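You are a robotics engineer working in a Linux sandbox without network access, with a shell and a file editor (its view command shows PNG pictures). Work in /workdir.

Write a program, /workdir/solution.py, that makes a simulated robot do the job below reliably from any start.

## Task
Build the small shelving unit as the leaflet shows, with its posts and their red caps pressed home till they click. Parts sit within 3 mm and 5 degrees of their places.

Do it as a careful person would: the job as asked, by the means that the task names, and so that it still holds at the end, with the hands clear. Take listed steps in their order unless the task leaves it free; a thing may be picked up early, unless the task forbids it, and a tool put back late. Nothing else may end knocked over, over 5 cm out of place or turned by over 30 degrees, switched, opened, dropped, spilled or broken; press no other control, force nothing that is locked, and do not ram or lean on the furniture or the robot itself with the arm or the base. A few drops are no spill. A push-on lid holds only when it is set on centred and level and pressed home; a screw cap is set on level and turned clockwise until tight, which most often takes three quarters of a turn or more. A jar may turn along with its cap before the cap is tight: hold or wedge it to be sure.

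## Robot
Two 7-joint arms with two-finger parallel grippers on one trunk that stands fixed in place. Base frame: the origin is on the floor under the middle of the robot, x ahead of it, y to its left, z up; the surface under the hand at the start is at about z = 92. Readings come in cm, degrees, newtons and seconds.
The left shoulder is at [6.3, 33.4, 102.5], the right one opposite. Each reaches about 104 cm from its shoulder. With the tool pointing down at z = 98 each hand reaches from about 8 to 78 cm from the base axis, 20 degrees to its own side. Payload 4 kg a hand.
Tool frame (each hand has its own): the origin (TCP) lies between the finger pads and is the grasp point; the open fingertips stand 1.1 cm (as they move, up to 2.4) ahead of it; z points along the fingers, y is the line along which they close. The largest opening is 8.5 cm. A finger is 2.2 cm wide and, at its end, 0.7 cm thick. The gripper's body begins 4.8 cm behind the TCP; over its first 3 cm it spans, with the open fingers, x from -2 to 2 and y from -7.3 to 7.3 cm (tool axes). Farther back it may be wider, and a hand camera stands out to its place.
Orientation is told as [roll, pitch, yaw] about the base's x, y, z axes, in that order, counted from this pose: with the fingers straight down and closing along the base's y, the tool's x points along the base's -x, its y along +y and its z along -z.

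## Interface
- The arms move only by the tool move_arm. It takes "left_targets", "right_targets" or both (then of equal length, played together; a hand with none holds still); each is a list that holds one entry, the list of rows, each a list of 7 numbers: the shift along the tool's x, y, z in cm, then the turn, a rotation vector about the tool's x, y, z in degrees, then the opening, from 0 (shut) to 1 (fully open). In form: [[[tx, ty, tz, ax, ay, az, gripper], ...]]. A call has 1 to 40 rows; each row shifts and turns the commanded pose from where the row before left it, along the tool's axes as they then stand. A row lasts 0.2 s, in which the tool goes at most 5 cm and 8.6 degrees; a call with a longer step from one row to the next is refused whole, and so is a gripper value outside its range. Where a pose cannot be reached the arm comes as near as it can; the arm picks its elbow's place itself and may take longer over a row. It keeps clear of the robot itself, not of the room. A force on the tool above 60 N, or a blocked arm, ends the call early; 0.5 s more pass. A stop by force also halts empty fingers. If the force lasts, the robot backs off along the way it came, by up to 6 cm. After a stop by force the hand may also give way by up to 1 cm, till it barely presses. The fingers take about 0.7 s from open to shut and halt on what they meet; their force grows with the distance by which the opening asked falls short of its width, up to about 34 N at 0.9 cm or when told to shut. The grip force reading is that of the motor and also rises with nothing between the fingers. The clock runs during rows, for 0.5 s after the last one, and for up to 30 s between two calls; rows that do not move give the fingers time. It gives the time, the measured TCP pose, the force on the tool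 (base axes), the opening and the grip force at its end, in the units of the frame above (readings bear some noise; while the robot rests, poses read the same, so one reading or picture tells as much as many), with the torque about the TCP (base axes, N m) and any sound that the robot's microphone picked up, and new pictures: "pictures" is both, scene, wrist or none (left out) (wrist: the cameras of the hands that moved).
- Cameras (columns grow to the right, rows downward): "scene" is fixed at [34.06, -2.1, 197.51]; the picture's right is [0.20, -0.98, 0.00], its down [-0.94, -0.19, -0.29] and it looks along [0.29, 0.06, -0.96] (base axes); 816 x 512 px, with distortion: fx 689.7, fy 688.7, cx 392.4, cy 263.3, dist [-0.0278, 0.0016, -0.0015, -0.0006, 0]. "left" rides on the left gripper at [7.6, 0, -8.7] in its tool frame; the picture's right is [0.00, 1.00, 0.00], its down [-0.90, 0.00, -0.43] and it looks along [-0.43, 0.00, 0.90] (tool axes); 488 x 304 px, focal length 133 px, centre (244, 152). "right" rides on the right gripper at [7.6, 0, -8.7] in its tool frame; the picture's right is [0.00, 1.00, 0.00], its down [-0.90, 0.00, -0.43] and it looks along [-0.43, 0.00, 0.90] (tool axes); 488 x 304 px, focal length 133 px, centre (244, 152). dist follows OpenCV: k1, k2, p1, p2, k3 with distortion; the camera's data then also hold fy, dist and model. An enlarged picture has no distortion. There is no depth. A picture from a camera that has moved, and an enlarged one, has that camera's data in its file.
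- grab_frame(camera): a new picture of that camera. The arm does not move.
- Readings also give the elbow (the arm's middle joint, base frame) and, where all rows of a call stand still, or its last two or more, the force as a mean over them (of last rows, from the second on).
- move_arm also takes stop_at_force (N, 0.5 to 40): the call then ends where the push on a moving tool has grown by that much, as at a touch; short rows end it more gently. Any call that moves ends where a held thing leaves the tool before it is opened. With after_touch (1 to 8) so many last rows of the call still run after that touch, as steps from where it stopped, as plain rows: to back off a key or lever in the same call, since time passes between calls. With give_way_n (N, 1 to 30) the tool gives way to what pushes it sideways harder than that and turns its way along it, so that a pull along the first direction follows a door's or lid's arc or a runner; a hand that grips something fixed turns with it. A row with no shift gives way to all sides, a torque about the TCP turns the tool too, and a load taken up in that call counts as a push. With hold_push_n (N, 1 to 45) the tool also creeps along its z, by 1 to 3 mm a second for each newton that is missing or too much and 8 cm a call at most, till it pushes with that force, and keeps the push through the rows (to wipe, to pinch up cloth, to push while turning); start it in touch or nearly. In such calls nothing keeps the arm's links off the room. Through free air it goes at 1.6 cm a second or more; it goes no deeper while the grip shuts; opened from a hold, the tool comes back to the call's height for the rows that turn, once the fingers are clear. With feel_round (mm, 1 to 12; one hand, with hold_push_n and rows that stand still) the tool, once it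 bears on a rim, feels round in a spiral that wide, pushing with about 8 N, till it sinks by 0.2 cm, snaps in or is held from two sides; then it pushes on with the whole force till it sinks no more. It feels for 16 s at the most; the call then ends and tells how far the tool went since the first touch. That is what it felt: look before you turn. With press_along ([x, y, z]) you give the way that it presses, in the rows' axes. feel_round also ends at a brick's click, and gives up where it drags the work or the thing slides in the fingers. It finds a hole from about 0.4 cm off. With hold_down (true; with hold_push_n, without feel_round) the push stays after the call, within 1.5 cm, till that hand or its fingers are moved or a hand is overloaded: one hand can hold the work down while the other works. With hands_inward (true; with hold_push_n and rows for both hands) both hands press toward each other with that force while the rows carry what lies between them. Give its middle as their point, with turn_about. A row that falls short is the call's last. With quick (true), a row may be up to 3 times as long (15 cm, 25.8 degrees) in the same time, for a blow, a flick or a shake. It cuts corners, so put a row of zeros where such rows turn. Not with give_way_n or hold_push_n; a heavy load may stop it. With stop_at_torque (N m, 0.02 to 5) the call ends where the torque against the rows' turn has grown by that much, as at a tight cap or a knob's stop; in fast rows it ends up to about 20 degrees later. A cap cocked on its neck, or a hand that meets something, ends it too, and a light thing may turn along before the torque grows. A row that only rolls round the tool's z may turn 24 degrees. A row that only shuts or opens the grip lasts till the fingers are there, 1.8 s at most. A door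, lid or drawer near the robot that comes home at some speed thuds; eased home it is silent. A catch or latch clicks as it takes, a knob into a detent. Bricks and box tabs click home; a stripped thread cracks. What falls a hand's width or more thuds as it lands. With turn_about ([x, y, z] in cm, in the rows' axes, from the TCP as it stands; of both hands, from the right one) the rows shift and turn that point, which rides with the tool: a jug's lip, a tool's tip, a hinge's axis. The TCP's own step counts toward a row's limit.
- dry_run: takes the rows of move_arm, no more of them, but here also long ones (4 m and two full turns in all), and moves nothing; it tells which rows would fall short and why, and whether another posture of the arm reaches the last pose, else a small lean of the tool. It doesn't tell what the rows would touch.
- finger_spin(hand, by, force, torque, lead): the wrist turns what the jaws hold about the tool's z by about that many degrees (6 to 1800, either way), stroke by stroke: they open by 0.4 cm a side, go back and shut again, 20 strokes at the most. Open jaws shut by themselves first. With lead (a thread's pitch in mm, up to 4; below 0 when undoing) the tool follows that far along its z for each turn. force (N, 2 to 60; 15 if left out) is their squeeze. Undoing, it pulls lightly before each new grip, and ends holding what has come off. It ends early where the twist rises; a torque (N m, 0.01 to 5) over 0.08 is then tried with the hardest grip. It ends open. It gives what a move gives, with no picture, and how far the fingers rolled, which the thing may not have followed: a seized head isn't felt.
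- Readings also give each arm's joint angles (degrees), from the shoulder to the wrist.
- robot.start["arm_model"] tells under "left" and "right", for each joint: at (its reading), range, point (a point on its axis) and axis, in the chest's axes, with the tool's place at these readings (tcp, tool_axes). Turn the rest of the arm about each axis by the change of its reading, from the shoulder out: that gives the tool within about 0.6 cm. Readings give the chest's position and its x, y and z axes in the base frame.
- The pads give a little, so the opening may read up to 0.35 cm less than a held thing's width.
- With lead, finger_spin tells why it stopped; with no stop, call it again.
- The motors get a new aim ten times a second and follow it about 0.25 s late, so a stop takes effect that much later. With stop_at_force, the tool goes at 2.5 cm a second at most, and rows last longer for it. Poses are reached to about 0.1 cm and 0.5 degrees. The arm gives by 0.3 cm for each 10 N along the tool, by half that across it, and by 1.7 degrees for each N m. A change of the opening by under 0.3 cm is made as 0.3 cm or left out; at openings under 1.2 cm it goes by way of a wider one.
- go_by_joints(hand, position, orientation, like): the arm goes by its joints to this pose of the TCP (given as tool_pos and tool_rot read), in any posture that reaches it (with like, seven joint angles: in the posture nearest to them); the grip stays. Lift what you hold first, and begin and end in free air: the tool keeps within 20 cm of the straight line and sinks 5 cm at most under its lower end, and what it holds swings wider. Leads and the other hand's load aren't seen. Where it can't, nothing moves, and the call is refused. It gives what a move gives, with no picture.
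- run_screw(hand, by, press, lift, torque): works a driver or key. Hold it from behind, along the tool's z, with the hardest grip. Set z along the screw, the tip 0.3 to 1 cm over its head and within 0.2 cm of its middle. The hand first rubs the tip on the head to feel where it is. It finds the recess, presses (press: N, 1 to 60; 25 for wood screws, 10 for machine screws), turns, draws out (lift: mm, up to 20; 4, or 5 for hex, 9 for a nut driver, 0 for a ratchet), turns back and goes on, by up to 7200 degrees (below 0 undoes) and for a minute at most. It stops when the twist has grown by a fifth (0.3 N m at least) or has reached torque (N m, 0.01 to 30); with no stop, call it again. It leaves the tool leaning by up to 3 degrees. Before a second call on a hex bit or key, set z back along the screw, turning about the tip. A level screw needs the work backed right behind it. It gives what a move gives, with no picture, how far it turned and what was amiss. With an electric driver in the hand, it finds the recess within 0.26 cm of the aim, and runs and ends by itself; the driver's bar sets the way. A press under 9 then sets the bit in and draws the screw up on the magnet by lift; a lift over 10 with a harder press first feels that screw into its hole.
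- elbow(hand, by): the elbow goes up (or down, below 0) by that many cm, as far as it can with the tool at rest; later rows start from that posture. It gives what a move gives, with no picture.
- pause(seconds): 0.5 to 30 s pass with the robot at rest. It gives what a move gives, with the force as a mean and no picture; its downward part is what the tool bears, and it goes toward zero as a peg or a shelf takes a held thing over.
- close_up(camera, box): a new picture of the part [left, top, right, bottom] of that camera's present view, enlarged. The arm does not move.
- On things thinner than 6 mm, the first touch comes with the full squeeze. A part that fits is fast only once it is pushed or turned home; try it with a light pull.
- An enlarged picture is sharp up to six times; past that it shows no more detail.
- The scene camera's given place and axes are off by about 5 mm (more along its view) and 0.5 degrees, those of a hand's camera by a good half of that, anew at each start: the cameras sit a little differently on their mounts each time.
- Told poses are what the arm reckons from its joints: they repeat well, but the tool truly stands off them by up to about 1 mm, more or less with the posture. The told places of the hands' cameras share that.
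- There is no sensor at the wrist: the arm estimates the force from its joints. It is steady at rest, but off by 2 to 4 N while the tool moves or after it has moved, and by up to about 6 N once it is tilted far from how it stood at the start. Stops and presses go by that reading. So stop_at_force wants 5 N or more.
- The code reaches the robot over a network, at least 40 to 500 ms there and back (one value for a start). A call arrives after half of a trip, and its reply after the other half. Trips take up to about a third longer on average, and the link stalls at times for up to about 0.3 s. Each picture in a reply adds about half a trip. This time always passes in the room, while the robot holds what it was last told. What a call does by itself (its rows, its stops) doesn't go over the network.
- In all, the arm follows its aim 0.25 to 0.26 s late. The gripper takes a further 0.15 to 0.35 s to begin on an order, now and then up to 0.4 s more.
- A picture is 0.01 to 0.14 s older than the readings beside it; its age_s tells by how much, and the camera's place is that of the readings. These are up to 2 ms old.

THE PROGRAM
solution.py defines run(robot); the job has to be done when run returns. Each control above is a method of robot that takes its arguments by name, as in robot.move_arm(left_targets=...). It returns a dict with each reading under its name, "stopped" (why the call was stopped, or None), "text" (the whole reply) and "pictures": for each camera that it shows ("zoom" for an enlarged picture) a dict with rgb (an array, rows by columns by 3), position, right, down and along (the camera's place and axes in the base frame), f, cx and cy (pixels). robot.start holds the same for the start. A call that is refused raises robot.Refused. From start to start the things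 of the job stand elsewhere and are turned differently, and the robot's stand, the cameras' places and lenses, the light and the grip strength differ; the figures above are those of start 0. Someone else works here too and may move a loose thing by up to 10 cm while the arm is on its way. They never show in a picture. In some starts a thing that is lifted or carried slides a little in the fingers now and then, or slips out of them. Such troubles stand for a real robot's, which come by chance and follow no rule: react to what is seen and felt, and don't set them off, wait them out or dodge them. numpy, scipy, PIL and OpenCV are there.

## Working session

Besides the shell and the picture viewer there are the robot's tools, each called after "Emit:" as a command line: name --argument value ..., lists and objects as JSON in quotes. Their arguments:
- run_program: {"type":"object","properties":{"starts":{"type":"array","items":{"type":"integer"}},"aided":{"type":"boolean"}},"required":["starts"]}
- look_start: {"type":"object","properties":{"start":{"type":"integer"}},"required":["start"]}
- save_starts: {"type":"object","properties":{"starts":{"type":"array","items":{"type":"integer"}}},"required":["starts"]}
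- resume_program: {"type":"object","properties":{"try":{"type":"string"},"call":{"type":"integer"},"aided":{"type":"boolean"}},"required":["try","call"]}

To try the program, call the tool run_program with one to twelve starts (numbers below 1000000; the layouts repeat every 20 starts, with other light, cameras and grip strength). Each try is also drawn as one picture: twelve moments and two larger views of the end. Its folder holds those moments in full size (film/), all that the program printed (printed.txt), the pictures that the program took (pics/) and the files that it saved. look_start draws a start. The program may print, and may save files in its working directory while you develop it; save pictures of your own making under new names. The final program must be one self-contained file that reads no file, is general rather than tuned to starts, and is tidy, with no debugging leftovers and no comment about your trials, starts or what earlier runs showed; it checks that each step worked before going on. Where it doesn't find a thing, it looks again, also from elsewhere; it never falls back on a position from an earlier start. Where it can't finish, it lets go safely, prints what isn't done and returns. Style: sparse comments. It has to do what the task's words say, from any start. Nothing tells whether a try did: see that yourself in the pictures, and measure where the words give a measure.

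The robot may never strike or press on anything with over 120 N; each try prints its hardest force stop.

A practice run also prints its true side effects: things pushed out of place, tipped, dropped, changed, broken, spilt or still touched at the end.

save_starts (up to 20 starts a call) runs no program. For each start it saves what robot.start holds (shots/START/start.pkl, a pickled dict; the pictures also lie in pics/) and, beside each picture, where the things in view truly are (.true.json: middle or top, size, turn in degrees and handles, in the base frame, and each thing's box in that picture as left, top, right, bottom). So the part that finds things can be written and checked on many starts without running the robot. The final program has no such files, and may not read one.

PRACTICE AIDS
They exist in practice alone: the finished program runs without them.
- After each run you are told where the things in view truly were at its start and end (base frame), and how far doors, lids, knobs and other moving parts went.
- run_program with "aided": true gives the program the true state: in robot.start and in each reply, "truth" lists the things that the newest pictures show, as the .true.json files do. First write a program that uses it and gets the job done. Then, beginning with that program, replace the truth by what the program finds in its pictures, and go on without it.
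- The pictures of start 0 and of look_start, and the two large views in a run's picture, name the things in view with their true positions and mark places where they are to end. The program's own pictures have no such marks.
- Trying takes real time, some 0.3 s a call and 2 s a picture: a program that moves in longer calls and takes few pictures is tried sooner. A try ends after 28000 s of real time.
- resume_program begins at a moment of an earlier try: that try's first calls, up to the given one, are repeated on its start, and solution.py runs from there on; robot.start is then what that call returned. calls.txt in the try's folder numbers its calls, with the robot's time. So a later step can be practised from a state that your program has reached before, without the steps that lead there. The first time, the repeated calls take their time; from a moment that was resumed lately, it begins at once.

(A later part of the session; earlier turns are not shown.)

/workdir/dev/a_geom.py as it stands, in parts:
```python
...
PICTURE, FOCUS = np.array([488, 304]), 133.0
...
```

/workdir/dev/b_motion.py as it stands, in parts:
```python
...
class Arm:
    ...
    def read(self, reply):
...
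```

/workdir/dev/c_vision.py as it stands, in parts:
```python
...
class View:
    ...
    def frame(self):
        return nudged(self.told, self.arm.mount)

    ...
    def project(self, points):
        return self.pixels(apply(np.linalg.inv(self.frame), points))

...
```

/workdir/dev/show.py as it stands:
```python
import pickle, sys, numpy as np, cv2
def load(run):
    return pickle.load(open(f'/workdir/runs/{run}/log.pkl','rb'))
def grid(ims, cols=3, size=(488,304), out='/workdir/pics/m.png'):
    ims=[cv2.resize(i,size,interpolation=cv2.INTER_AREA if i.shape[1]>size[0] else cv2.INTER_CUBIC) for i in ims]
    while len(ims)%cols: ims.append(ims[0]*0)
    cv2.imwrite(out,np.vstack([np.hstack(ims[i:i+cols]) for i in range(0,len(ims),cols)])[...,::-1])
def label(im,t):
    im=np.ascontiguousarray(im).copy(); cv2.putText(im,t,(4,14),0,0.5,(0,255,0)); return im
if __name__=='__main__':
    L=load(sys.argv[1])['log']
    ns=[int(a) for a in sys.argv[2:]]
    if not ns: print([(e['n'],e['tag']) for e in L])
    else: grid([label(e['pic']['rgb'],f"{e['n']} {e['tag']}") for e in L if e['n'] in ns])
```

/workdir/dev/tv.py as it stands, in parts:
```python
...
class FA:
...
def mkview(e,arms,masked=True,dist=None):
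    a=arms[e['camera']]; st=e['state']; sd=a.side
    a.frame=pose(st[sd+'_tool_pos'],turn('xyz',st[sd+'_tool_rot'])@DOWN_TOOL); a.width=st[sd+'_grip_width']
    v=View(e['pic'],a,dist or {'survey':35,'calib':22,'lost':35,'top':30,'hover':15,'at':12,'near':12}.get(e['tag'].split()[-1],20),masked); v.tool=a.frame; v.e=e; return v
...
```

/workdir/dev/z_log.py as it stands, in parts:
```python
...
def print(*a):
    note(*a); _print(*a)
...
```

Emit:
run_program --starts '[42,43,44,45]' --aided true

```text
start 42: the program ran to its end; ended at 648 s after 257 calls; force stops 0; side effects: none; picture: runs/016_start42/film.png
truly, at the start (base frame, cm): short spacer middle [59.5, -11.0, 95.4], turned -90.0 degrees; short spacer middle [59.5, -17.2, 95.4], turned -90.0 degrees; short spacer middle [59.5, -23.4, 95.4], turned -90.0 degrees; short spacer middle [59.5, -29.6, 95.4], turned -90.0 degrees; basket shelf middle [63.0, 28.1, 94.3], turned 0.0 degrees; long spacer middle [66.5, -11.0, 96.4], turned -90.0 degrees; long spacer middle [66.5, -17.2, 96.4], turned -90.0 degrees; long spacer middle [66.5, -23.4, 96.4], turned -90.0 degrees; long spacer middle [66.5, -29.6, 96.4], turned -90.0 degrees; basket shelf middle [63.0, 43.1, 94.3], turned 0.0 degrees; steel post middle [73.5, -11.0, 102.7], turned -90.0 degrees; steel post middle [73.5, -17.2, 102.7], turned -90.0 degrees; steel post middle [73.5, -23.4, 102.7], turned -90.0 degrees; steel post middle [73.5, -29.6, 102.7], turned -90.0 degrees; post cap middle [53.0, -11.0, 94.1], turned -90.0 degrees; post cap middle [53.0, -17.2, 94.1], turned -90.0 degrees
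truly, at the end (base frame, cm): short spacer middle [59.5, -11.0, 95.4], turned -90.0 degrees; short spacer middle [59.5, -17.2, 95.4], turned -90.0 degrees; short spacer middle [59.5, -23.4, 95.4], turned -90.0 degrees; short spacer middle [59.5, -29.6, 95.4], turned -90.0 degrees; basket shelf middle [63.0, 28.1, 94.3], turned 0.0 degrees; long spacer middle [66.5, -11.0, 96.4], turned -90.0 degrees; long spacer middle [66.5, -17.2, 96.4], turned -90.0 degrees; long spacer middle [66.5, -23.4, 96.4], turned -90.0 degrees; long spacer middle [66.5, -29.6, 96.4], turned -90.0 degrees; basket shelf middle [63.0, 43.1, 94.3], turned 0.0 degrees; steel post middle [67.0, 17.0, 103.5], turned -157.0 degrees; steel post middle [73.5, -17.2, 102.7], turned -90.0 degrees; steel post middle [73.5, -23.4, 102.7], turned -90.0 degrees; steel post middle [73.5, -29.6, 102.7], turned -90.0 degrees; post cap middle [53.0, -11.0, 94.1], turned -90.0 degrees; post cap middle [53.0, -17.2, 94.1], turned -90.0 degrees
DROP post [ 69.04   8.44 110.61] ax [ 0. -0.  1.]
Looking round again: the post was dropped.
TRUTH [([67.7, 13.5, 103.0], 21, -60.0)]
FOUND [([58.0, 7.7, 94.6], 90)] missing 0 cpu 143
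grasp left post [57.98  7.73 94.64] ax [0.97 0.23 0.  ] hold [-2.02  0.   11.36] [ 0.98  0.   -0.17] ERR [-0.02  0.03  0.04] tilt 90/90
lower post False [ 0.08 -0.19  1.22]
lower post False [ 0.06 -0.08  1.14]
put_down post [57.99  7.7  94.64] ax [0.97 0.23 0.  ]
Looking round again: the post won't go into its place.
TRUTH [([59.1, 8.0, 94.6], 90, 103.0)]
FOUND [([58.0, 7.7, 94.6], 90)] missing 0 cpu 161
grasp left post [57.99  7.7  94.64] ax [0.97 0.23 0.  ] hold [-2.02  0.   11.36] [ 0.98  0.   -0.17] ERR [-1.11 -0.3   0.04] tilt 90/90
placed post clicked False
press_home post [ 66.97  16.97 103.54] ax [0. 0. 1.] False
Traceback (most recent call last):
  File "solution.py", line 1586, in g
    try: return f(self)
                ~^^^^^^
  File "solution.py", line 1481, in build
    self.fill(seat)
    ~~~~~~~~~^^^^^^
  File "solution.py", line 1549, in g
    out = f(self, *a, **k)
  File "solution.py", line 1469, in fill
    raise Trouble(f"the {seat.kind} doesn't click")
<run_path>.Trouble: the post doesn't click

Stopped: the post doesn't click.
Not done, still to be fitted: 2 x shelf, 4 x long spacer, 4 x short spacer, 4 x cap, 4 x post
cpu 164 pictures 76 calls 257

start 43: the program ran to its end; ended at 1285 s after 490 calls; force stops 0; side effects: none; picture: runs/016_start43/film.png
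truly, at the start (base frame, cm): short spacer middle [59.5, -11.0, 95.4], turned -90.0 degrees; short spacer middle [59.5, -17.2, 95.4], turned -90.0 degrees; short spacer middle [59.5, -23.4, 95.4], turned -90.0 degrees; short spacer middle [59.5, -29.6, 95.4], turned -90.0 degrees; basket shelf middle [63.0, 28.1, 94.3], turned 0.0 degrees; long spacer middle [66.5, -11.0, 96.4], turned -90.0 degrees; long spacer middle [66.5, -17.2, 96.4], turned -90.0 degrees; long spacer middle [66.5, -23.4, 96.4], turned -90.0 degrees; long spacer middle [66.5, -29.6, 96.4], turned -90.0 degrees; basket shelf middle [63.0, 43.1, 94.3], turned 0.0 degrees; steel post middle [73.5, -11.0, 102.7], turned -90.0 degrees; steel post middle [73.5, -17.2, 102.7], turned -90.0 degrees; steel post middle [73.5, -23.4, 102.7], turned -90.0 degrees; steel post middle [73.5, -29.6, 102.7], turned -90.0 degrees; post cap middle [53.0, -11.0, 94.1], turned -90.0 degrees; post cap middle [53.0, -17.2, 94.1], turned -90.0 degrees
truly, at the end (base frame, cm): short spacer middle [59.5, -11.0, 95.4], turned -90.0 degrees; short spacer middle [59.5, -17.2, 95.4], turned -90.0 degrees; short spacer middle [59.5, -23.4, 95.4], turned -90.0 degrees; short spacer middle [59.5, -29.6, 95.4], turned -90.0 degrees; basket shelf middle [63.0, 28.1, 94.3], turned 0.0 degrees; long spacer middle [66.5, -11.1, 96.4], turned -86.0 degrees; long spacer middle [66.5, -17.2, 96.4], turned -90.0 degrees; long spacer middle [66.5, -23.4, 96.4], turned -90.0 degrees; long spacer middle [66.5, -29.6, 96.4], turned -90.0 degrees; basket shelf middle [63.0, 43.1, 94.3], turned 0.0 degrees; steel post middle [67.0, 17.0, 103.5], turned 28.0 degrees; steel post middle [67.0, -1.0, 103.5], turned 12.0 degrees; steel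 post middle [73.5, -23.4, 102.7], turned -90.0 degrees; steel post middle [73.5, -29.6, 102.7], turned -90.0 degrees; post cap middle [53.0, -11.0, 94.1], turned -90.0 degrees; post cap middle [53.0, -17.2, 94.1], turned -90.0 degrees
DROP post [ 70.05   4.22 111.15] ax [0. 0. 1.]
Looking round again: the post was dropped.
TRUTH [([61.1, 9.0, 94.6], 90, -109.0)]
FOUND [([61.2, 9.0, 94.6], 90)] missing 0 cpu 141
grasp left post [61.2   9.04 94.56] ax [ 0.95 -0.32  0.  ] hold [-2.02  0.   11.36] [ 0.98  0.   -0.17] ERR [ 0.1   0.04 -0.04] tilt 90/90
lower post False [ 0.11 -0.03  1.12]
lower post False [ 0.16 -0.06  1.11]
lower post False [ 0.15 -0.05  1.11]
put_down post [61.24  9.18 94.56] ax [ 0.95 -0.32  0.  ]
Looking round again: the post won't go into its place.
TRUTH [([62.0, 8.8, 94.6], 90, -109.0)]
FOUND [([61.2, 9.2, 94.6], 90)] missing 0 cpu 159
grasp left post [61.24  9.18 94.56] ax [ 0.95 -0.32  0.  ] hold [-2.02  0.   11.36] [ 0.98  0.   -0.17] ERR [-0.76  0.38 -0.04] tilt 90/90
DROP post [ 70.85 -10.52 111.52] ax [0. 0. 1.]
Looking round again: the post was dropped.
TRUTH [([61.7, -3.6, 94.5], 85, 48.0)]
FOUND [] missing 0 cpu 179
Looking round again: the post is not where it was.
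TRUTH [([61.7, -3.6, 94.5], 85, 48.0)]
FOUND [] missing 0 cpu 195
Looking round again: the post is not where it was.
TRUTH [([61.7, -3.6, 94.5], 85, 48.0)]
FOUND [] missing 0 cpu 210
Looking round again: the post is not where it was.
TRUTH [([61.7, -3.6, 94.5], 85, 48.0)]
FOUND [([61.8, -3.6, 94.4], 86)] missing 0 cpu 303
grasp right post [61.76 -3.62 94.41] ax [-0.68  0.73  0.07] hold [-2.02  0.   11.36] [ 0.98  0.   -0.17] ERR [ 0.06 -0.02 -0.09] tilt 85/86
placed post clicked False
press_home post [ 67.    -0.97 103.46] ax [0. 0. 1.] False
Traceback (most recent call last):
  File "solution.py", line 1586, in g
    try: return f(self)
                ~^^^^^^
  File "solution.py", line 1481, in build
    self.fill(seat)
    ~~~~~~~~~^^^^^^
  File "solution.py", line 1549, in g
    out = f(self, *a, **k)
  File "solution.py", line 1469, in fill
    raise Trouble(f"the {seat.kind} doesn't click")
<run_path>.Trouble: the post doesn't click

Stopped: the post doesn't click.
Not done, still to be fitted: 2 x shelf, 4 x long spacer, 4 x short spacer, 4 x cap, 3 x post
cpu 307 pictures 167 calls 490

start 44: the program ran to its end; ended at 492 s after 200 calls; force stops 0; side effects: none; picture: runs/016_start44/film.png
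truly, at the start (base frame, cm): short spacer middle [59.5, -11.0, 95.4], turned -90.0 degrees; short spacer middle [59.5, -17.2, 95.4], turned -90.0 degrees; short spacer middle [59.5, -23.4, 95.4], turned -90.0 degrees; short spacer middle [59.5, -29.6, 95.4], turned -90.0 degrees; basket shelf middle [63.0, 28.1, 94.3], turned 0.0 degrees; long spacer middle [66.5, -11.0, 96.4], turned -90.0 degrees; long spacer middle [66.5, -17.2, 96.4], turned -90.0 degrees; long spacer middle [66.5, -23.4, 96.4], turned -90.0 degrees; long spacer middle [66.5, -29.6, 96.4], turned -90.0 degrees; basket shelf middle [63.0, 43.1, 94.3], turned 0.0 degrees; steel post middle [73.5, -11.0, 102.7], turned -90.0 degrees; steel post middle [73.5, -17.2, 102.7], turned -90.0 degrees; steel post middle [73.5, -23.4, 102.7], turned -90.0 degrees; steel post middle [73.5, -29.6, 102.7], turned -90.0 degrees; post cap middle [53.0, -11.0, 94.1], turned -90.0 degrees; post cap middle [53.0, -17.2, 94.1], turned -90.0 degrees
truly, at the end (base frame, cm): short spacer middle [59.5, -11.0, 95.4], turned -90.0 degrees; short spacer middle [59.5, -17.2, 95.4], turned -90.0 degrees; short spacer middle [59.5, -23.4, 95.4], turned -90.0 degrees; short spacer middle [59.5, -29.6, 95.4], turned -90.0 degrees; basket shelf middle [63.0, 28.1, 94.3], turned 0.0 degrees; long spacer middle [66.5, -11.0, 96.4], turned -90.0 degrees; long spacer middle [66.5, -17.2, 96.4], turned -90.0 degrees; long spacer middle [66.5, -23.4, 96.4], turned -90.0 degrees; long spacer middle [66.5, -29.6, 96.4], turned -90.0 degrees; basket shelf middle [63.0, 43.1, 94.3], turned 0.0 degrees; steel post middle [67.0, 17.0, 103.5], turned -59.0 degrees; steel post middle [67.0, -1.0, 103.5], turned 33.0 degrees; steel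 post middle [73.5, -23.4, 102.7], turned -90.0 degrees; steel post middle [73.5, -29.6, 102.7], turned -90.0 degrees; post cap middle [53.0, -11.0, 94.1], turned -90.0 degrees; post cap middle [53.0, -17.2, 94.1], turned -90.0 degrees
DROP post [ 69.16  -6.28 110.66] ax [0. 0. 1.]
Looking round again: the post was dropped.
TRUTH [([59.4, -0.4, 94.6], 90, -124.0)]
FOUND [([59.5, -0.3, 94.6], 90)] missing 0 cpu 155
grasp right post [59.51 -0.34 94.56] ax [ 0.83 -0.56  0.  ] hold [-2.02  0.   11.36] [ 0.98  0.   -0.17] ERR [ 0.11  0.06 -0.04] tilt 90/90
placed post clicked False
press_home post [ 66.99  -0.92 103.46] ax [0. 0. 1.] False
Traceback (most recent call last):
  File "solution.py", line 1586, in g
    try: return f(self)
                ~^^^^^^
  File "solution.py", line 1481, in build
    self.fill(seat)
    ~~~~~~~~~^^^^^^
  File "solution.py", line 1549, in g
    out = f(self, *a, **k)
  File "solution.py", line 1469, in fill
    raise Trouble(f"the {seat.kind} doesn't click")
<run_path>.Trouble: the post doesn't click

Stopped: the post doesn't click.
Not done, still to be fitted: 2 x shelf, 4 x long spacer, 4 x short spacer, 4 x cap, 3 x post
cpu 162 pictures 64 calls 200

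start 45: the program ran to its end; ended at 711 s after 296 calls; force stops 0; side effects: none; picture: runs/016_start45/film.png
truly, at the start (base frame, cm): short spacer middle [59.5, -11.0, 95.4], turned -90.0 degrees; short spacer middle [59.5, -17.2, 95.4], turned -90.0 degrees; short spacer middle [59.5, -23.4, 95.4], turned -90.0 degrees; short spacer middle [59.5, -29.6, 95.4], turned -90.0 degrees; basket shelf middle [63.0, 28.1, 94.3], turned 0.0 degrees; long spacer middle [66.5, -11.0, 96.4], turned -90.0 degrees; long spacer middle [66.5, -17.2, 96.4], turned -90.0 degrees; long spacer middle [66.5, -23.4, 96.4], turned -90.0 degrees; long spacer middle [66.5, -29.6, 96.4], turned -90.0 degrees; basket shelf middle [63.0, 43.1, 94.3], turned 0.0 degrees; steel post middle [73.5, -11.0, 102.7], turned -90.0 degrees; steel post middle [73.5, -17.2, 102.7], turned -90.0 degrees; steel post middle [73.5, -23.4, 102.7], turned -90.0 degrees; steel post middle [73.5, -29.6, 102.7], turned -90.0 degrees; post cap middle [53.0, -11.0, 94.1], turned -90.0 degrees; post cap middle [53.0, -17.2, 94.1], turned -90.0 degrees
truly, at the end (base frame, cm): short spacer middle [59.6, -11.1, 95.4], turned -55.0 degrees; short spacer middle [59.5, -17.2, 95.4], turned -90.0 degrees; short spacer middle [59.5, -23.4, 95.4], turned -90.0 degrees; short spacer middle [59.5, -29.6, 95.4], turned -90.0 degrees; basket shelf middle [63.0, 28.1, 94.3], turned 0.0 degrees; long spacer middle [66.5, -11.0, 96.4], turned -90.0 degrees; long spacer middle [66.5, -17.2, 96.4], turned -90.0 degrees; long spacer middle [66.5, -23.4, 96.4], turned -90.0 degrees; long spacer middle [66.5, -29.6, 96.4], turned -90.0 degrees; basket shelf middle [63.0, 43.1, 94.3], turned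 0.0 degrees; steel post middle [54.7, 9.3, 103.5], turned -95.0 degrees; steel post middle [60.1, -7.9, 103.5], turned -62.0 degrees; steel post middle [45.1, 6.3, 103.5], turned -33.0 degrees; steel post middle [50.5, -10.8, 103.5], turned -46.0 degrees; post cap middle [52.8, -13.2, 94.1], turned -55.0 degrees; post cap middle [53.0, -17.2, 94.1], turned -90.0 degrees
DROP post [ 71.19  -1.14 111.99] ax [0. 0. 1.]
Looking round again: the post was dropped.
TRUTH [([64.7, 10.0, 94.6], 90, 38.0)]
FOUND [([64.8, 10.0, 94.6], 90)] missing 0 cpu 140
grasp left post [64.77  9.97 94.63] ax [-0.62  0.78  0.  ] hold [-2.02  0.   11.36] [ 0.98  0.   -0.17] ERR [ 0.07 -0.03  0.03] tilt 90/90
DROP post [ 58.    -2.95 111.47] ax [ 0. -0.  1.]
Looking round again: the post was dropped.
TRUTH []
MOVE STACK [61.95  7.98 93.23] [52.54 -0.75 93.23] 13.97
FOUND [] missing 0 cpu 173
press_home post [ 50.49 -10.84 103.53] ax [0. 0. 1.] True
Not done, still to be fitted: 2 x shelf, 4 x long spacer, 4 x short spacer, 4 x cap
cpu 173 pictures 97 calls 296
```

```bash
cd /workdir/runs; grep -n -A75 '^FOUND' 016_start42/moves.txt | head -110 | cut -c1-210
```

```text
89:FOUND [([58.0, 7.7, 94.6], 90)] missing 0 cpu 143
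90-grasp left post [57.98  7.73 94.64] ax [0.97 0.23 0.  ] hold [-2.02  0.   11.36] [ 0.98  0.   -0.17] ERR [-0.02  0.03  0.04] tilt 90/90
91-  #117 363s mo l [43.79, 5.16, 103.61] [-0.1, 50.0, -170.0] F [-4.0, 1.1, 0.6] w 2.32 0.1   
92-  #118 368s go l [59.78, 8.2, 101.14] [-0.2, -10.0, -166.5] F [0.4, -0.5, -0.3] w 2.32 0.0 dq 1  
93-refine  post [57.99  7.7  94.64] ax [0.97 0.23 0.  ] moved [ 0.01 -0.02  0.  ] turned 0.1 score 0.46 ERR [-0.01  0.    0.04] tilt 90/90
94-  #121 370s mo l [59.79, 8.12, 101.2] [0.3, -10.0, -166.6] F [-0.3, -1.4, -0.2] w 2.32 0.1   
95-  #122 372s mo l [59.8, 8.11, 96.72] [0.3, -10.0, -166.6] F [1.4, -0.1, -0.7] w 2.32 0.0  {'stop_at_force': 10} 
96-refine  post [57.99  7.7  94.64] ax [0.97 0.23 0.  ] moved [ 0.   -0.01  0.  ] turned 0.1 score 0.48 ERR [-0.01 -0.    0.04] tilt 90/90
97-  #125 374s mo l [59.79, 8.11, 96.65] [-0.2, -9.9, -166.5] F [2.2, -1.2, -1.0] w 2.32 0.0   
98-  #126 376s mo l [59.79, 8.09, 96.67] [-0.2, -9.9, -166.5] F [1.4, -1.6, -0.5] w 1.2 40.1   
99-  #127 377s mo l [59.79, 8.18, 101.07] [-0.3, -10.0, -166.5] F [-0.6, -1.6, -1.9] w 1.2 39.7   
100-  #128 380s go l [53.21, 9.7, 106.19] [-17.0, 2.6, -153.6] F [-3.0, -1.8, 1.3] w 1.2 39.3 dq 1  
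101-  #129 382s go l [52.31, 11.13, 109.08] [-26.7, 21.9, -148.8] F [-2.1, -0.3, -0.5] w 1.2 39.6 dq 3  
102-  #130 384s go l [53.45, 12.71, 111.19] [-29.5, 43.5, -149.3] F [-2.5, -0.6, -0.1] w 1.2 39.8 dq 0  
103-  #131 385s go l [56.6, 14.22, 112.39] [-26.0, 63.8, -152.5] F [-3.1, -2.0, -1.5] w 1.2 40.3 dq 2  
104-  #132 388s go l [65.39, 15.63, 111.4] [-0.5, 79.9, -140.6] F [-4.6, -1.0, -0.2] w 1.2 39.1 dq 2  
105-rate post top 0.34
106-load slid [ 0.   -0.   -0.09]
107-  #134 389s mo l [65.43, 15.69, 109.21] [-0.6, 79.9, -140.6] F [-3.7, -0.6, -0.7] w 1.2 39.7   
108-  #135 390s mo l [65.42, 15.67, 108.66] [1.3, 80.3, -138.8] F [-4.1, -1.3, -0.1] w 1.2 40.0   
109-  #136 392s mo l [65.41, 15.71, 105.46] [1.4, 80.6, -138.5] F [-4.6, 0.5, 0.7] w 1.2 40.2  {'stop_at_force': 10} ['STOP 9 (left force on the tool changed by as much as was asked; the c']
110-lower post True [ 0.11  0.09 -0.01]
111-  #137 394s mo l [65.35, 15.71, 105.43] [4.9, 81.2, -134.6] F [-5.6, 0.2, 18.5] w 1.2 40.4  {'hold_push_n': 20} 
112-  #138 396s mo l [65.41, 15.81, 105.08] [7.1, 81.9, -132.3] F [-5.5, 1.9, 25.4] w 1.2 39.7  {'hold_push_n': 28} 
113-sight_stack [61.4   8.37 93.24] shift 1.22 score 0.26 1 views
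114-  #140 398s mo l [65.37, 15.66, 109.23] [1.7, 79.9, -138.1] F [-6.3, 0.7, -1.2] w 1.2 39.5   
115-  #141 399s mo l [65.4, 15.64, 110.8] [1.7, 79.9, -138.1] F [-5.5, -0.9, -1.0] w 1.2 39.3   
116-  #142 403s go l [55.63, 25.75, 115.9] [-40.7, 42.2, -153.1] F [-3.4, -1.5, 0.2] w 1.2 39.9 dq 1  
117-  #143 406s go l [45.8, 35.91, 120.94] [-23.1, 8.1, -153.2] F [-2.2, -0.2, 0.1] w 1.2 40.6 dq 1  
118-  #144 410s go l [35.98, 46.05, 125.93] [0.1, 14.9, -179.8] F [-1.0, -0.6, -0.3] w 1.2 39.5 dq 4  
119-  #145 413s go r [59.28, -7.17, 117.4] [-0.2, 40.0, -100.3] F [-0.9, -1.2, -0.6] w 3.0 0.1 dq 2  
120-  #147 418s go r [54.28, -1.08, 116.44] [-5.7, 10.6, -132.8] F [-0.2, -1.7, 0.4] w 3.0 0.0 dq 1  
121-  #148 421s go r [49.23, 4.98, 115.47] [14.5, 15.7, -160.5] F [1.4, -2.7, -0.5] w 3.0 0.0 dq 2  
122-  #149 425s go r [44.23, 11.13, 114.48] [0.5, 49.9, 170.5] F [0.7, 1.7, 0.1] w 3.0 0.0 dq 2  
123-  #151 429s go r [46.17, 6.12, 115.06] [8.0, 28.2, -162.9] F [0.3, -0.3, -0.1] w 3.0 0.1 dq 2  
124-  #152 432s go r [48.18, 1.1, 115.46] [-2.0, 27.7, -147.3] F [-0.2, -2.4, -2.1] w 3.0 0.1 dq 3  
125-  #153 434s go r [50.14, -3.9, 116.02] [0.1, 44.8, -135.0] F [-1.0, -0.7, -0.4] w 3.0 0.0 dq 5  
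126-sight_stack [62.03  7.92 93.24] shift 0.09 score 0.62 3 views
127-  #155 437s go r [45.44, -18.01, 119.35] [-0.1, 35.9, -146.8] F [-1.1, 0.7, -1.4] w 3.0 0.2 dq 1  
128-  #156 439s go r [40.73, -32.04, 122.62] [-0.2, 25.6, -162.1] F [1.0, 0.8, -0.9] w 3.0 0.0 dq 1  
129-  #157 441s go r [36.01, -45.99, 126.02] [0.1, 14.9, 180.0] F [-1.2, 1.2, -0.1] w 3.0 0.1 dq 3  
130-  #158 448s go l [66.29, 18.81, 111.34] [-0.1, 80.2, 110.0] F [0.0, -0.1, -3.3] w 1.2 40.1 dq 1  
131-rate post top 0.43
132-load slid [ 0.   -0.    1.46]
133-  #160 450s mo l [66.23, 18.92, 107.63] [0.8, 79.6, 111.0] F [-2.4, -0.9, -2.7] w 1.2 40.1   
134-  #161 450s mo l [66.26, 18.91, 107.21] [-0.8, 80.2, 108.9] F [-0.7, 0.4, -3.6] w 1.2 40.4   
135-  #162 453s mo l [66.26, 18.83, 105.12] [-1.9, 80.9, 107.7] F [-1.5, 0.4, -2.2] w 1.2 39.7  {'stop_at_force': 10} ['STOP 7 (left force on the tool changed by as much as was asked; the c']
136-  #163 454s mo l [66.24, 18.83, 105.12] [-3.0, 81.0, 106.4] F [-2.0, 1.2, 12.2] w 1.2 39.8  {'hold_push_n': 12, 'give_way_n': 4} 
137-lower post False [ 0.08 -0.19  1.22]
138-  #164 456s mo l [66.24, 18.88, 108.55] [-0.8, 80.1, 109.1] F [-2.3, -0.1, -4.7] w 1.2 39.7   
139-  #165 456s mo l [66.25, 18.87, 109.95] [-0.4, 80.0, 109.5] F [-1.5, -0.3, -4.1] w 1.2 39.9   
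140-  #166 463s go l [35.98, 46.05, 126.0] [0.0, 14.8, 179.9] F [-0.7, 1.5, -0.9] w 1.2 39.9 dq 2  
141-  #167 466s go r [59.29, -7.18, 117.42] [0.0, 40.1, -100.0] F [-2.0, -1.9, -1.2] w 3.0 0.0 dq 2  
142-  #169 471s go r [54.25, -1.15, 116.41] [-5.9, 10.4, -132.8] F [-0.2, -1.1, 1.0] w 3.0 0.1 dq 2  
143-  #170 474s go r [49.23, 4.98, 115.5] [14.6, 15.8, -160.5] F [0.7, -0.8, -0.7] w 3.0 0.1 dq 1  
144-  #171 478s go r [44.25, 11.06, 114.51] [-0.2, 49.9, 169.9] F [0.7, 1.2, -0.1] w 3.0 0.0 dq 2  
145-  #173 482s go r [46.21, 6.09, 115.0] [8.0, 28.6, -163.1] F [-1.7, -1.5, -3.1] w 3.0 0.0 dq 1  
146-  #174 485s go r [48.15, 1.12, 115.51] [-2.1, 27.5, -147.2] F [-2.5, -0.7, -0.1] w 3.0 0.0 dq 3  
147-  #175 488s go r [50.15, -3.87, 116.05] [-0.1, 44.7, -135.1] F [-0.4, 1.7, -2.0] w 3.0 0.0 dq 5  
148-sight_stack [62.    7.91 93.24] shift 0.06 score 0.62 3 views
149-  #177 490s go r [45.46, -17.96, 119.39] [-0.2, 36.0, -147.2] F [1.1, -0.6, -1.7] w 3.0 0.0 dq 1  
150-  #178 492s go r [40.71, -31.98, 122.71] [0.2, 25.7, -162.1] F [-0.5, -0.8, -1.4] w 3.0 0.1 dq 0  
151-  #179 494s go r [36.01, -46.04, 125.96] [0.1, 15.1, -180.0] F [0.2, 0.6, -1.2] w 3.0 0.0 dq 1  
152-  #180 501s go l [66.24, 18.83, 111.46] [0.0, 80.0, 110.0] F [-1.2, 0.8, -3.1] w 1.2 40.0 dq 0  
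153-rate post top 0.44
154-load slid [ 0.   -0.    1.38]
155-  #182 503s mo l [66.29, 18.89, 107.65] [0.9, 80.2, 110.9] F [-1.9, 0.4, -4.5] w 1.2 39.9   
156-  #183 504s mo l [66.28, 18.86, 107.25] [-0.6, 79.6, 109.4] F [-0.4, 0.0, -1.7] w 1.2 39.8   
157-  #184 506s mo l [66.26, 18.84, 105.15] [-2.1, 80.4, 107.8] F [-0.5, -0.4, -1.4] w 1.2 40.3  {'stop_at_force': 10} ['STOP 8 (left force on the tool changed by as much as was asked; the c']
158-  #185 508s mo l [66.23, 18.83, 105.14] [-3.2, 80.4, 106.6] F [-2.7, -0.2, 12.7] w 1.2 40.3  {'hold_push_n': 12, 'give_way_n': 4} 
159-lower post False [ 0.06 -0.08  1.14]
160-put_down post [57.99  7.7  94.64] ax [0.97 0.23 0.  ]
161-  #186 509s mo l [66.33, 18.87, 108.66] [-0.3, 79.6, 109.9] F [0.4, 1.1, -3.7] w 1.2 39.3   
162-  #187 511s go l [61.26, 15.96, 109.29] [-13.2, 58.7, 73.2] F [0.2, -0.3, -4.1] w 1.2 39.5 dq 0  
163-  #188 513s go l [58.24, 13.07, 107.9] [-11.3, 36.5, 51.8] F [0.5, -1.9, -1.5] w 1.2 40.0 dq 1  
164-  #189 516s go l [56.17, 10.16, 105.52] [-7.2, 13.1, 32.7] F [0.5, -0.3, -1.6] w 1.2 39.9 dq 1  
--
187:FOUND [([58.0, 7.7, 94.6], 90)] missing 0 cpu 161
188-grasp left post [57.99  7.7  94.64] ax [0.97 0.23 0.  ] hold [-2.02  0.   11.36] [ 0.98  0.   -0.17] ERR [-1.11 -0.3   0.04] tilt 90/90
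189-  #219 586s go r [35.94, -45.96, 126.01] [-0.1, 15.3, 179.9] F [1.5, 0.2, -2.7] w 3.0 0.0 dq 3  
190-  #220 587s mo l [35.99, 46.01, 125.98] [0.1, 14.9, -179.9] F [-0.6, -0.6, -0.3] w 2.28 0.1   
191-  #221 589s go l [42.75, 33.06, 117.69] [-9.4, 5.8, 125.4] F [-2.1, -2.2, -0.4] w 2.28 0.1 dq 7  
192-  #222 592s go l [49.44, 20.13, 109.44] [-8.3, -5.4, 70.9] F [-1.8, -0.3, 0.6] w 2.28 0.0 dq 2  
193-  #223 595s go l [56.2, 7.27, 101.09] [0.0, -9.9, 13.7] F [-1.7, 0.1, -1.8] w 2.28 0.1 dq 1  
194-refine  post [57.99  7.69 94.64] ax [0.97 0.24 0.  ] moved [ 0. -0.  0.] turned 0.1 score 0.52 ERR [-1.11 -0.31  0.04] tilt 90/90
195-  #226 597s mo l [56.19, 7.27, 101.27] [-0.1, -10.0, 13.2] F [-1.8, -1.4, -1.3] w 2.28 0.1   
196-  #227 600s mo l [56.16, 7.23, 96.71] [0.0, -9.9, 13.3] F [-1.7, -0.5, 1.7] w 2.28 0.0  {'stop_at_force': 10} 
197-refine  post [57.99  7.69 94.64] ax [0.97 0.23 0.  ] moved [ 0.   -0.01  0.  ] turned 0.1 score 0.51 ERR [-1.11 -0.31  0.04] tilt 90/90
198-  #230 601s mo l [56.17, 7.22, 96.66] [-0.1, -10.0, 13.8] F [-2.7, -0.1, 0.8] w 2.28 0.0   
199-  #231 603s mo l [56.16, 7.21, 96.76] [-0.1, -10.0, 13.8] F [-2.3, -0.6, 1.2] w 1.2 40.3   
200-  #232 604s mo l [56.11, 7.34, 101.25] [-0.1, -9.9, 13.8] F [-1.2, -0.5, -1.9] w 1.2 40.1   
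201-  #233 607s go l [56.05, 10.22, 106.35] [-8.5, 13.9, 32.8] F [-1.1, -1.1, -0.6] w 1.2 40.0 dq 2  
202-  #234 609s go l [58.0, 13.0, 109.36] [-14.6, 37.6, 52.4] F [-1.0, 0.9, -2.5] w 1.2 39.7 dq 4  
203-  #235 611s go l [60.97, 15.92, 111.38] [-16.8, 60.1, 76.1] F [-1.4, 0.9, -2.4] w 1.2 39.4 dq 3  
204-  #236 614s go l [65.95, 18.74, 111.39] [0.5, 80.1, 120.4] F [-1.5, 0.5, -5.5] w 1.2 40.2 dq 2  
205-rate post top 0.44
206-load slid [ 0.   -0.   -1.17]
207-  #238 615s mo l [65.97, 18.71, 110.26] [0.6, 80.1, 120.4] F [-0.1, 0.1, -2.8] w 1.2 39.9   
208-  #239 616s mo l [65.88, 18.72, 109.77] [-0.9, 79.6, 119.5] F [-1.1, -0.5, -3.3] w 1.2 40.2   
209-  #240 618s mo l [65.93, 18.65, 106.58] [-0.8, 79.7, 119.6] F [-1.5, 0.0, -1.8] w 1.2 40.1  {'stop_at_force': 10} ['STOP 9 (left force on the tool changed by as much as was asked; the c']
210-lower post True [-0.02  0.01  0.  ]
211-  #241 620s mo l [65.89, 18.59, 106.5] [-4.8, 81.0, 115.4] F [-2.4, 0.9, 18.8] w 1.2 40.2  {'hold_push_n': 20} 
212-  #242 622s mo l [65.95, 18.5, 105.93] [-5.9, 81.5, 114.2] F [-3.6, -0.2, 22.8] w 1.2 39.8  {'hold_push_n': 28} 
213-sight_stack [61.83  7.86 93.24] shift 0.22 score 0.44 1 views
214-  #244 625s mo l [66.0, 18.51, 105.9] [-3.7, 81.5, 116.4] F [-0.6, 1.1, -0.6] w 2.16 0.1   
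215-  #245 626s mo l [65.95, 18.7, 115.62] [-0.2, 79.5, 120.3] F [-2.8, 1.7, -3.6] w 2.16 0.1   
216-placed post clicked False
217-sight_stack [61.95  7.91 93.24] shift 0.08 score 0.45 1 views
218-rate post 0.39
219-  #249 630s mo l [65.95, 18.7, 115.62] [-0.2, 79.6, 120.3] F [-2.6, 2.2, -2.9] w 0.0 32.5   
```

```bash
cd /workdir/runs; grep -A14 '^placed post clicked False' 016_start42/moves.txt | tail -11 | cut -c1-210;  grep -A14 '^placed post clicked False' 016_start44/moves.txt | tail -10 | cut -c1-210; cd ../dev; python - <<'EOF'
from show import *
for r in (42,43,44,45):
    L=load(f'016_start{r}')['log']; last=None
    for e in L:
        t=[(t['centre'],t['tilt'],t['yaw']) for t in e['truth'] or [] if t['name']=='steel post' and abs(t['centre'][0]-73.5)>0.2]
        if t!=last and t: print(r,e['n'],t); last=t
print([t for t in L[-1]['truth'] if t['name']=='steel post'][0])
EOF
```

```text
  #250 636s go l [66.63, 17.28, 118.58] [0.0, 35.0, 130.1] F [-1.1, -2.5, -0.6] w 0.0 32.0 dq 0  
  #251 636s mo l [66.77, 17.28, 118.58] [0.0, 35.0, 130.0] F [-1.5, -0.9, -1.3] w 0.0 32.5   
  #252 639s mo l [66.72, 17.27, 115.66] [-0.2, 35.4, 129.9] F [-2.7, 0.0, -1.2] w 0.0 31.4  {'stop_at_force': 6} ['STOP 8 (left force on the tool changed by as much as was asked; the c']
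  #253 640s mo l [66.75, 17.26, 115.62] [-1.4, 36.6, 129.2] F [-1.3, 0.7, 23.1] w 0.0 29.2  {'hold_push_n': 25} 
  #254 642s mo l [66.72, 17.21, 115.59] [-2.0, 37.4, 128.9] F [-0.3, -0.1, 34.6] w 0.0 30.0  {'hold_push_n': 35} 
  #255 644s mo l [66.89, 17.06, 115.62] [-2.6, 38.1, 128.6] F [-0.7, 1.5, -0.3] w 0.0 31.6  {'hold_push_n': 45} ['stops so far: 1', 'STOP 5 (left arm was blocked; the commanded pose is now the measured ']
  #256 646s mo l [66.66, 17.41, 118.42] [0.0, 34.8, 130.2] F [-1.9, -1.0, -1.6] w 0.0 32.5   ['stops so far: 1']
press_home post [ 66.97  16.97 103.54] ax [0. 0. 1.] False
Traceback (most recent call last):
  File "solution.py", line 1586, in g
    try: return f(self)
press_home post [ 66.99  -0.92 103.46] ax [0. 0. 1.] False
Traceback (most recent call last):
42 67 [([67.7, 13.5, 103.0], 21, -60.0)]
42 71 [([58.0, 7.7, 94.6], 90, -77.0)]
42 133 [([67.0, 16.9, 109.4], 180, -60.0)]
42 139 [([66.9, 17.1, 103.5], 179, -60.0)]
42 146 [([35.5, 46.1, 123.6], 115, -94.0)]
42 159 [([67.0, 17.1, 109.7], 180, -171.0)]
42 168 [([35.5, 46.1, 123.6], 115, -95.0)]
42 172 [([35.5, 46.1, 123.6], 114, -95.0)]
42 181 [([67.0, 17.1, 109.8], 180, -171.0)]
42 197 [([59.1, 8.0, 94.6], 90, 103.0)]
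42 237 [([67.1, 17.0, 108.3], 180, -158.0)]
42 243 [([67.1, 16.7, 103.5], 178, -157.0)]
42 246 [([67.0, 17.0, 103.5], 180, -157.0)]
43 67 [([61.1, 9.0, 94.6], 90, -109.0)]
43 120 [([66.9, 16.8, 109.5], 0, 29.0)]
43 128 [([35.3, 46.0, 123.4], 66, 94.0)]
43 136 [([35.4, 46.0, 123.4], 66, 94.0)]
43 141 [([66.9, 16.8, 109.5], 1, 29.0)]
43 149 [([35.3, 45.9, 123.4], 66, 93.0)]
43 162 [([66.9, 16.9, 109.6], 1, 30.0)]
43 178 [([62.0, 8.8, 94.6], 90, -109.0)]
43 218 [([66.9, 16.8, 108.6], 0, 28.0)]
43 226 [([67.0, 17.0, 103.5], 0, 28.0)]
43 248 [([67.0, 17.0, 103.5], 0, 28.0), ([61.7, -3.6, 94.5], 85, 48.0)]
43 468 [([67.0, 17.0, 103.5], 0, 28.0), ([66.9, -1.0, 109.4], 180, 13.0)]
43 474 [([67.0, 17.0, 103.5], 0, 28.0), ([66.9, -1.0, 103.5], 180, 13.0)]
43 477 [([67.0, 17.0, 103.5], 0, 28.0), ([67.0, -1.0, 103.5], 180, 13.0)]
44 64 [([67.0, 17.0, 109.4], 0, -60.0)]
44 71 [([67.0, 17.0, 103.5], 0, -59.0)]
44 89 [([67.0, 17.0, 103.5], 0, -59.0), ([59.4, -0.4, 94.6], 90, -124.0)]
44 152 [([67.0, 17.0, 103.5], 0, -59.0), ([66.9, -1.0, 109.3], 180, -48.0)]
44 158 [([67.0, 17.0, 103.5], 0, -59.0), ([67.1, -1.1, 103.5], 179, -48.0)]
44 165 [([67.0, 17.0, 103.5], 0, -59.0), ([35.4, -46.0, 123.5], 115, -51.0)]
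44 176 [([67.0, 17.0, 103.5], 0, -59.0), ([66.9, -1.0, 109.8], 180, 33.0)]
44 182 [([67.0, 17.0, 103.5], 0, -59.0), ([67.0, -0.8, 103.5], 179, 33.0)]
44 185 [([67.0, 17.0, 103.5], 0, -59.0), ([67.0, -1.0, 103.5], 180, 33.0)]
45 67 [([64.7, 10.0, 94.6], 90, 38.0)]
45 145 [([67.0, 17.0, 109.6], 1, -112.0)]
45 152 [([67.0, 17.0, 103.5], 0, -112.0)]
45 181 [([67.0, 17.0, 103.5], 0, -112.0), ([66.8, -0.9, 109.5], 0, -80.0)]
45 188 [([67.0, 17.0, 103.5], 0, -112.0), ([67.0, -1.0, 103.5], 0, -79.0)]
45 206 [([67.0, 17.0, 103.5], 0, -112.0), ([67.0, -1.0, 103.5], 0, -79.0), ([56.8, 16.8, 109.4], 0, -50.0)]
45 213 [([67.0, 17.0, 103.5], 0, -112.0), ([67.0, -1.0, 103.5], 0, -79.0), ([57.0, 17.0, 103.5], 0, -50.0)]
45 235 [([67.0, 17.0, 103.5], 0, -112.0), ([67.0, -1.0, 103.5], 0, -79.0), ([57.0, 17.0, 103.5], 0, -50.0), ([56.9, -1.0, 103.6], 0, -63.0)]
45 239 [([54.7, 9.3, 103.5], 0, -95.0), ([60.1, -7.9, 103.5], 0, -62.0), ([45.2, 6.4, 103.5], 0, -33.0), ([50.5, -10.8, 103.6], 0, -46.0)]
45 264 [([54.2, 9.4, 103.5], 3, -95.0), ([59.6, -7.8, 103.9], 3, -62.0), ([44.7, 6.4, 103.2], 3, -33.0), ([49.7, -10.7, 103.7], 5, -46.0)]
45 268 [([54.7, 9.3, 103.5], 0, -95.0), ([60.1, -7.9, 103.5], 0, -62.0), ([45.1, 6.3, 103.5], 0, -33.0), ([50.5, -10.8, 103.6], 0, -46.0)]
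{'name': 'steel post', 'centre': [54.7, 9.3, 103.5], 'size': [1.2, 1.2, 19.0], 'yaw': -95.0, 'tilt': 0, 'foot_top_z': [94.0, 113.0]}
```

```bash
cd /workdir/runs; grep -n -B3 -A14 '^DROP post \[ 58' 016_start45/moves.txt | cut -c1-210; cd ../dev; python - <<'EOF'
from show import *
L=load('016_start42')['log']
print([(e['n'],round(e['pic']['f'])) for e in L if 100<e['n']<135])
es=[e for e in L if 108<e['n']<135][:8]
grid([label(e['pic']['rgb'],str(e['n'])) for e in es],cols=3)
EOF
```

```text
206-  #229 556s go r [63.1, -12.19, 117.27] [0.1, 59.9, 152.0] F [-1.9, -4.8, -1.4] w 1.15 41.3 dq 0  
207-  #230 557s go r [59.78, -6.56, 115.82] [-0.3, 59.8, 155.5] F [-2.2, -3.1, -0.9] w 1.15 41.2 dq 0  
208-  #231 558s go r [57.52, -2.76, 111.77] [0.1, 59.8, 158.5] F [-2.4, -5.2, 0.0] w 1.15 41.6 dq 1  
209:DROP post [ 58.    -2.95 111.47] ax [ 0. -0.  1.]
210-  #232 559s mo r [56.42, -0.84, 109.84] [-0.2, 59.7, 159.7] F [-0.7, -3.8, 1.0] w 2.11 0.2   
211-  #233 562s pa r [56.43, -0.85, 109.85] [-0.2, 59.7, 159.7] F [-0.7, -3.8, 1.0] w 2.11 0.0   
212-Looking round again: the post was dropped.
213-  #234 563s mo r [56.43, -0.85, 109.85] [-0.2, 59.7, 159.7] F [-0.7, -3.8, 1.0] w 3.01 0.0   
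214-TRUTH []
215-  #236 565s go r [48.94, -12.16, 113.98] [13.7, 47.3, 164.7] F [0.8, 3.4, 1.2] w 3.07 3.4 dq 3  
216-  #237 568s go r [41.48, -24.35, 117.97] [13.3, 28.6, 168.3] F [-0.8, -2.6, 1.1] w 3.01 0.1 dq 4  
217-  #238 570s go r [33.96, -36.04, 122.04] [0.2, 15.2, 180.0] F [-0.1, -0.8, 1.3] w 3.01 0.0 dq 1  
218-  #240 572s go r [50.02, -32.0, 122.05] [0.1, 25.0, -179.9] F [-1.6, -0.3, -0.3] w 3.01 0.1 dq 3  
219-  #242 577s go r [63.97, -29.99, 122.01] [0.2, 25.0, -110.2] F [0.0, 0.7, 1.0] w 3.01 0.0 dq 3  
220-  #244 583s go r [49.99, -7.97, 122.03] [0.3, 24.9, -179.9] F [-1.1, -2.9, 2.4] w 3.01 0.1 dq 4  
221-  #246 585s go r [33.95, -12.05, 122.01] [0.0, 15.2, -180.0] F [-0.1, -1.6, 0.2] w 3.01 0.0 dq 7  
222-  #248 590s go r [35.97, -46.03, 126.01] [0.0, 14.7, 180.0] F [0.5, -0.6, 1.0] w 3.01 0.1 dq 3  
223-  #249 592s go l [33.99, 35.99, 121.97] [-0.1, 14.9, 180.0] F [-0.5, 1.5, -0.4] w 2.16 0.1 dq 1  
[(106, 375), (110, 413), (112, 513), (114, 325), (116, 365), (119, 542), (120, 342), (123, 560), (124, 298), (133, 335)]
```

View /workdir/pics/m.png

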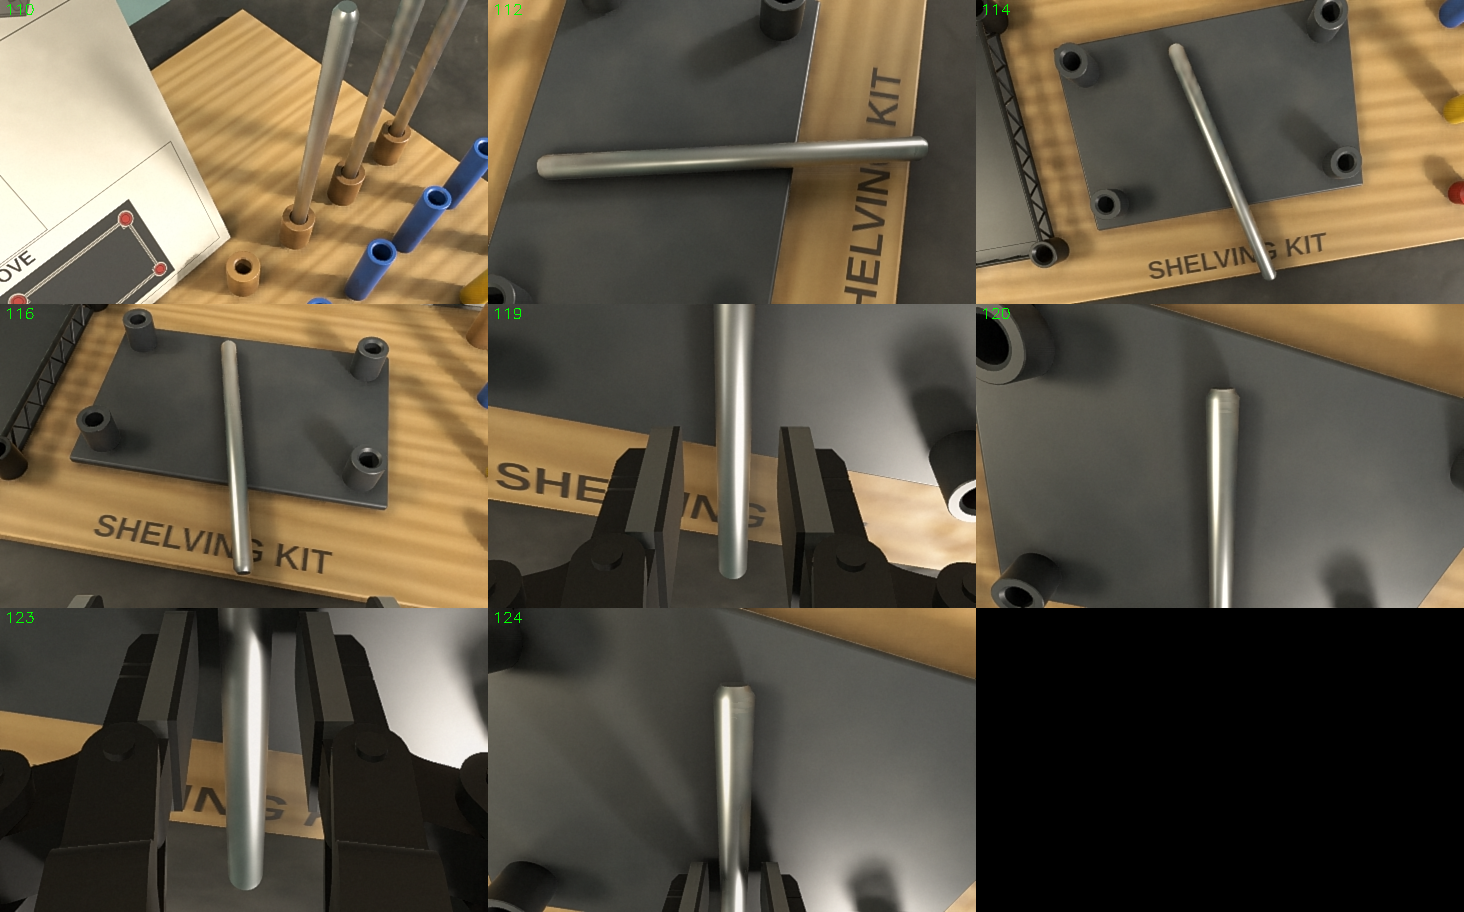

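```bash
cd /workdir/dev; cat > /tmp/t30.py <<'EOF'
exec(open('/workdir/dev/tv.py').read())
ims=[]
for r,ns,c,ax in ((42,(112,120,124,133),(58.0,7.7,94.6),(0.97,0.23,0)),(43,range(95,121),(61.1,9.0,94.6),(0.945,-0.325,0))):
    D=load(f'016_start{r}'); arms={s:FA(s) for s in('left','right')}
    for s in arms: arms[s].mount=D['mounts'][s]
    for e in D['log']:
        if e['n'] in ns and e['camera']!='scene':
            v=mkview(e,arms,False)
            for sg in (1,-1):
                p=np.array(c)+sg*9*np.array(ax); q=v.project(p); d=np.linalg.norm(p-v.frame[:3,3])
                if (q>10).all() and (q<PICTURE-10).all():
                    h=int(1.3*v.f/d); im=cv2.getRectSubPix(v.rgb,(2*h,2*h),tuple(map(float,q)))
                    true='top' if (sg==1)==(r==43) else 'bottom'
                    ims.append(label(cv2.resize(im,(240,240),interpolation=cv2.INTER_CUBIC).clip(0,255).astype(np.uint8),f"{r} {e['n']} {true}"))
grid(ims,cols=6,size=(240,240))
EOF
timeout 100 python /tmp/t30.py
```

```text
(no output)
```

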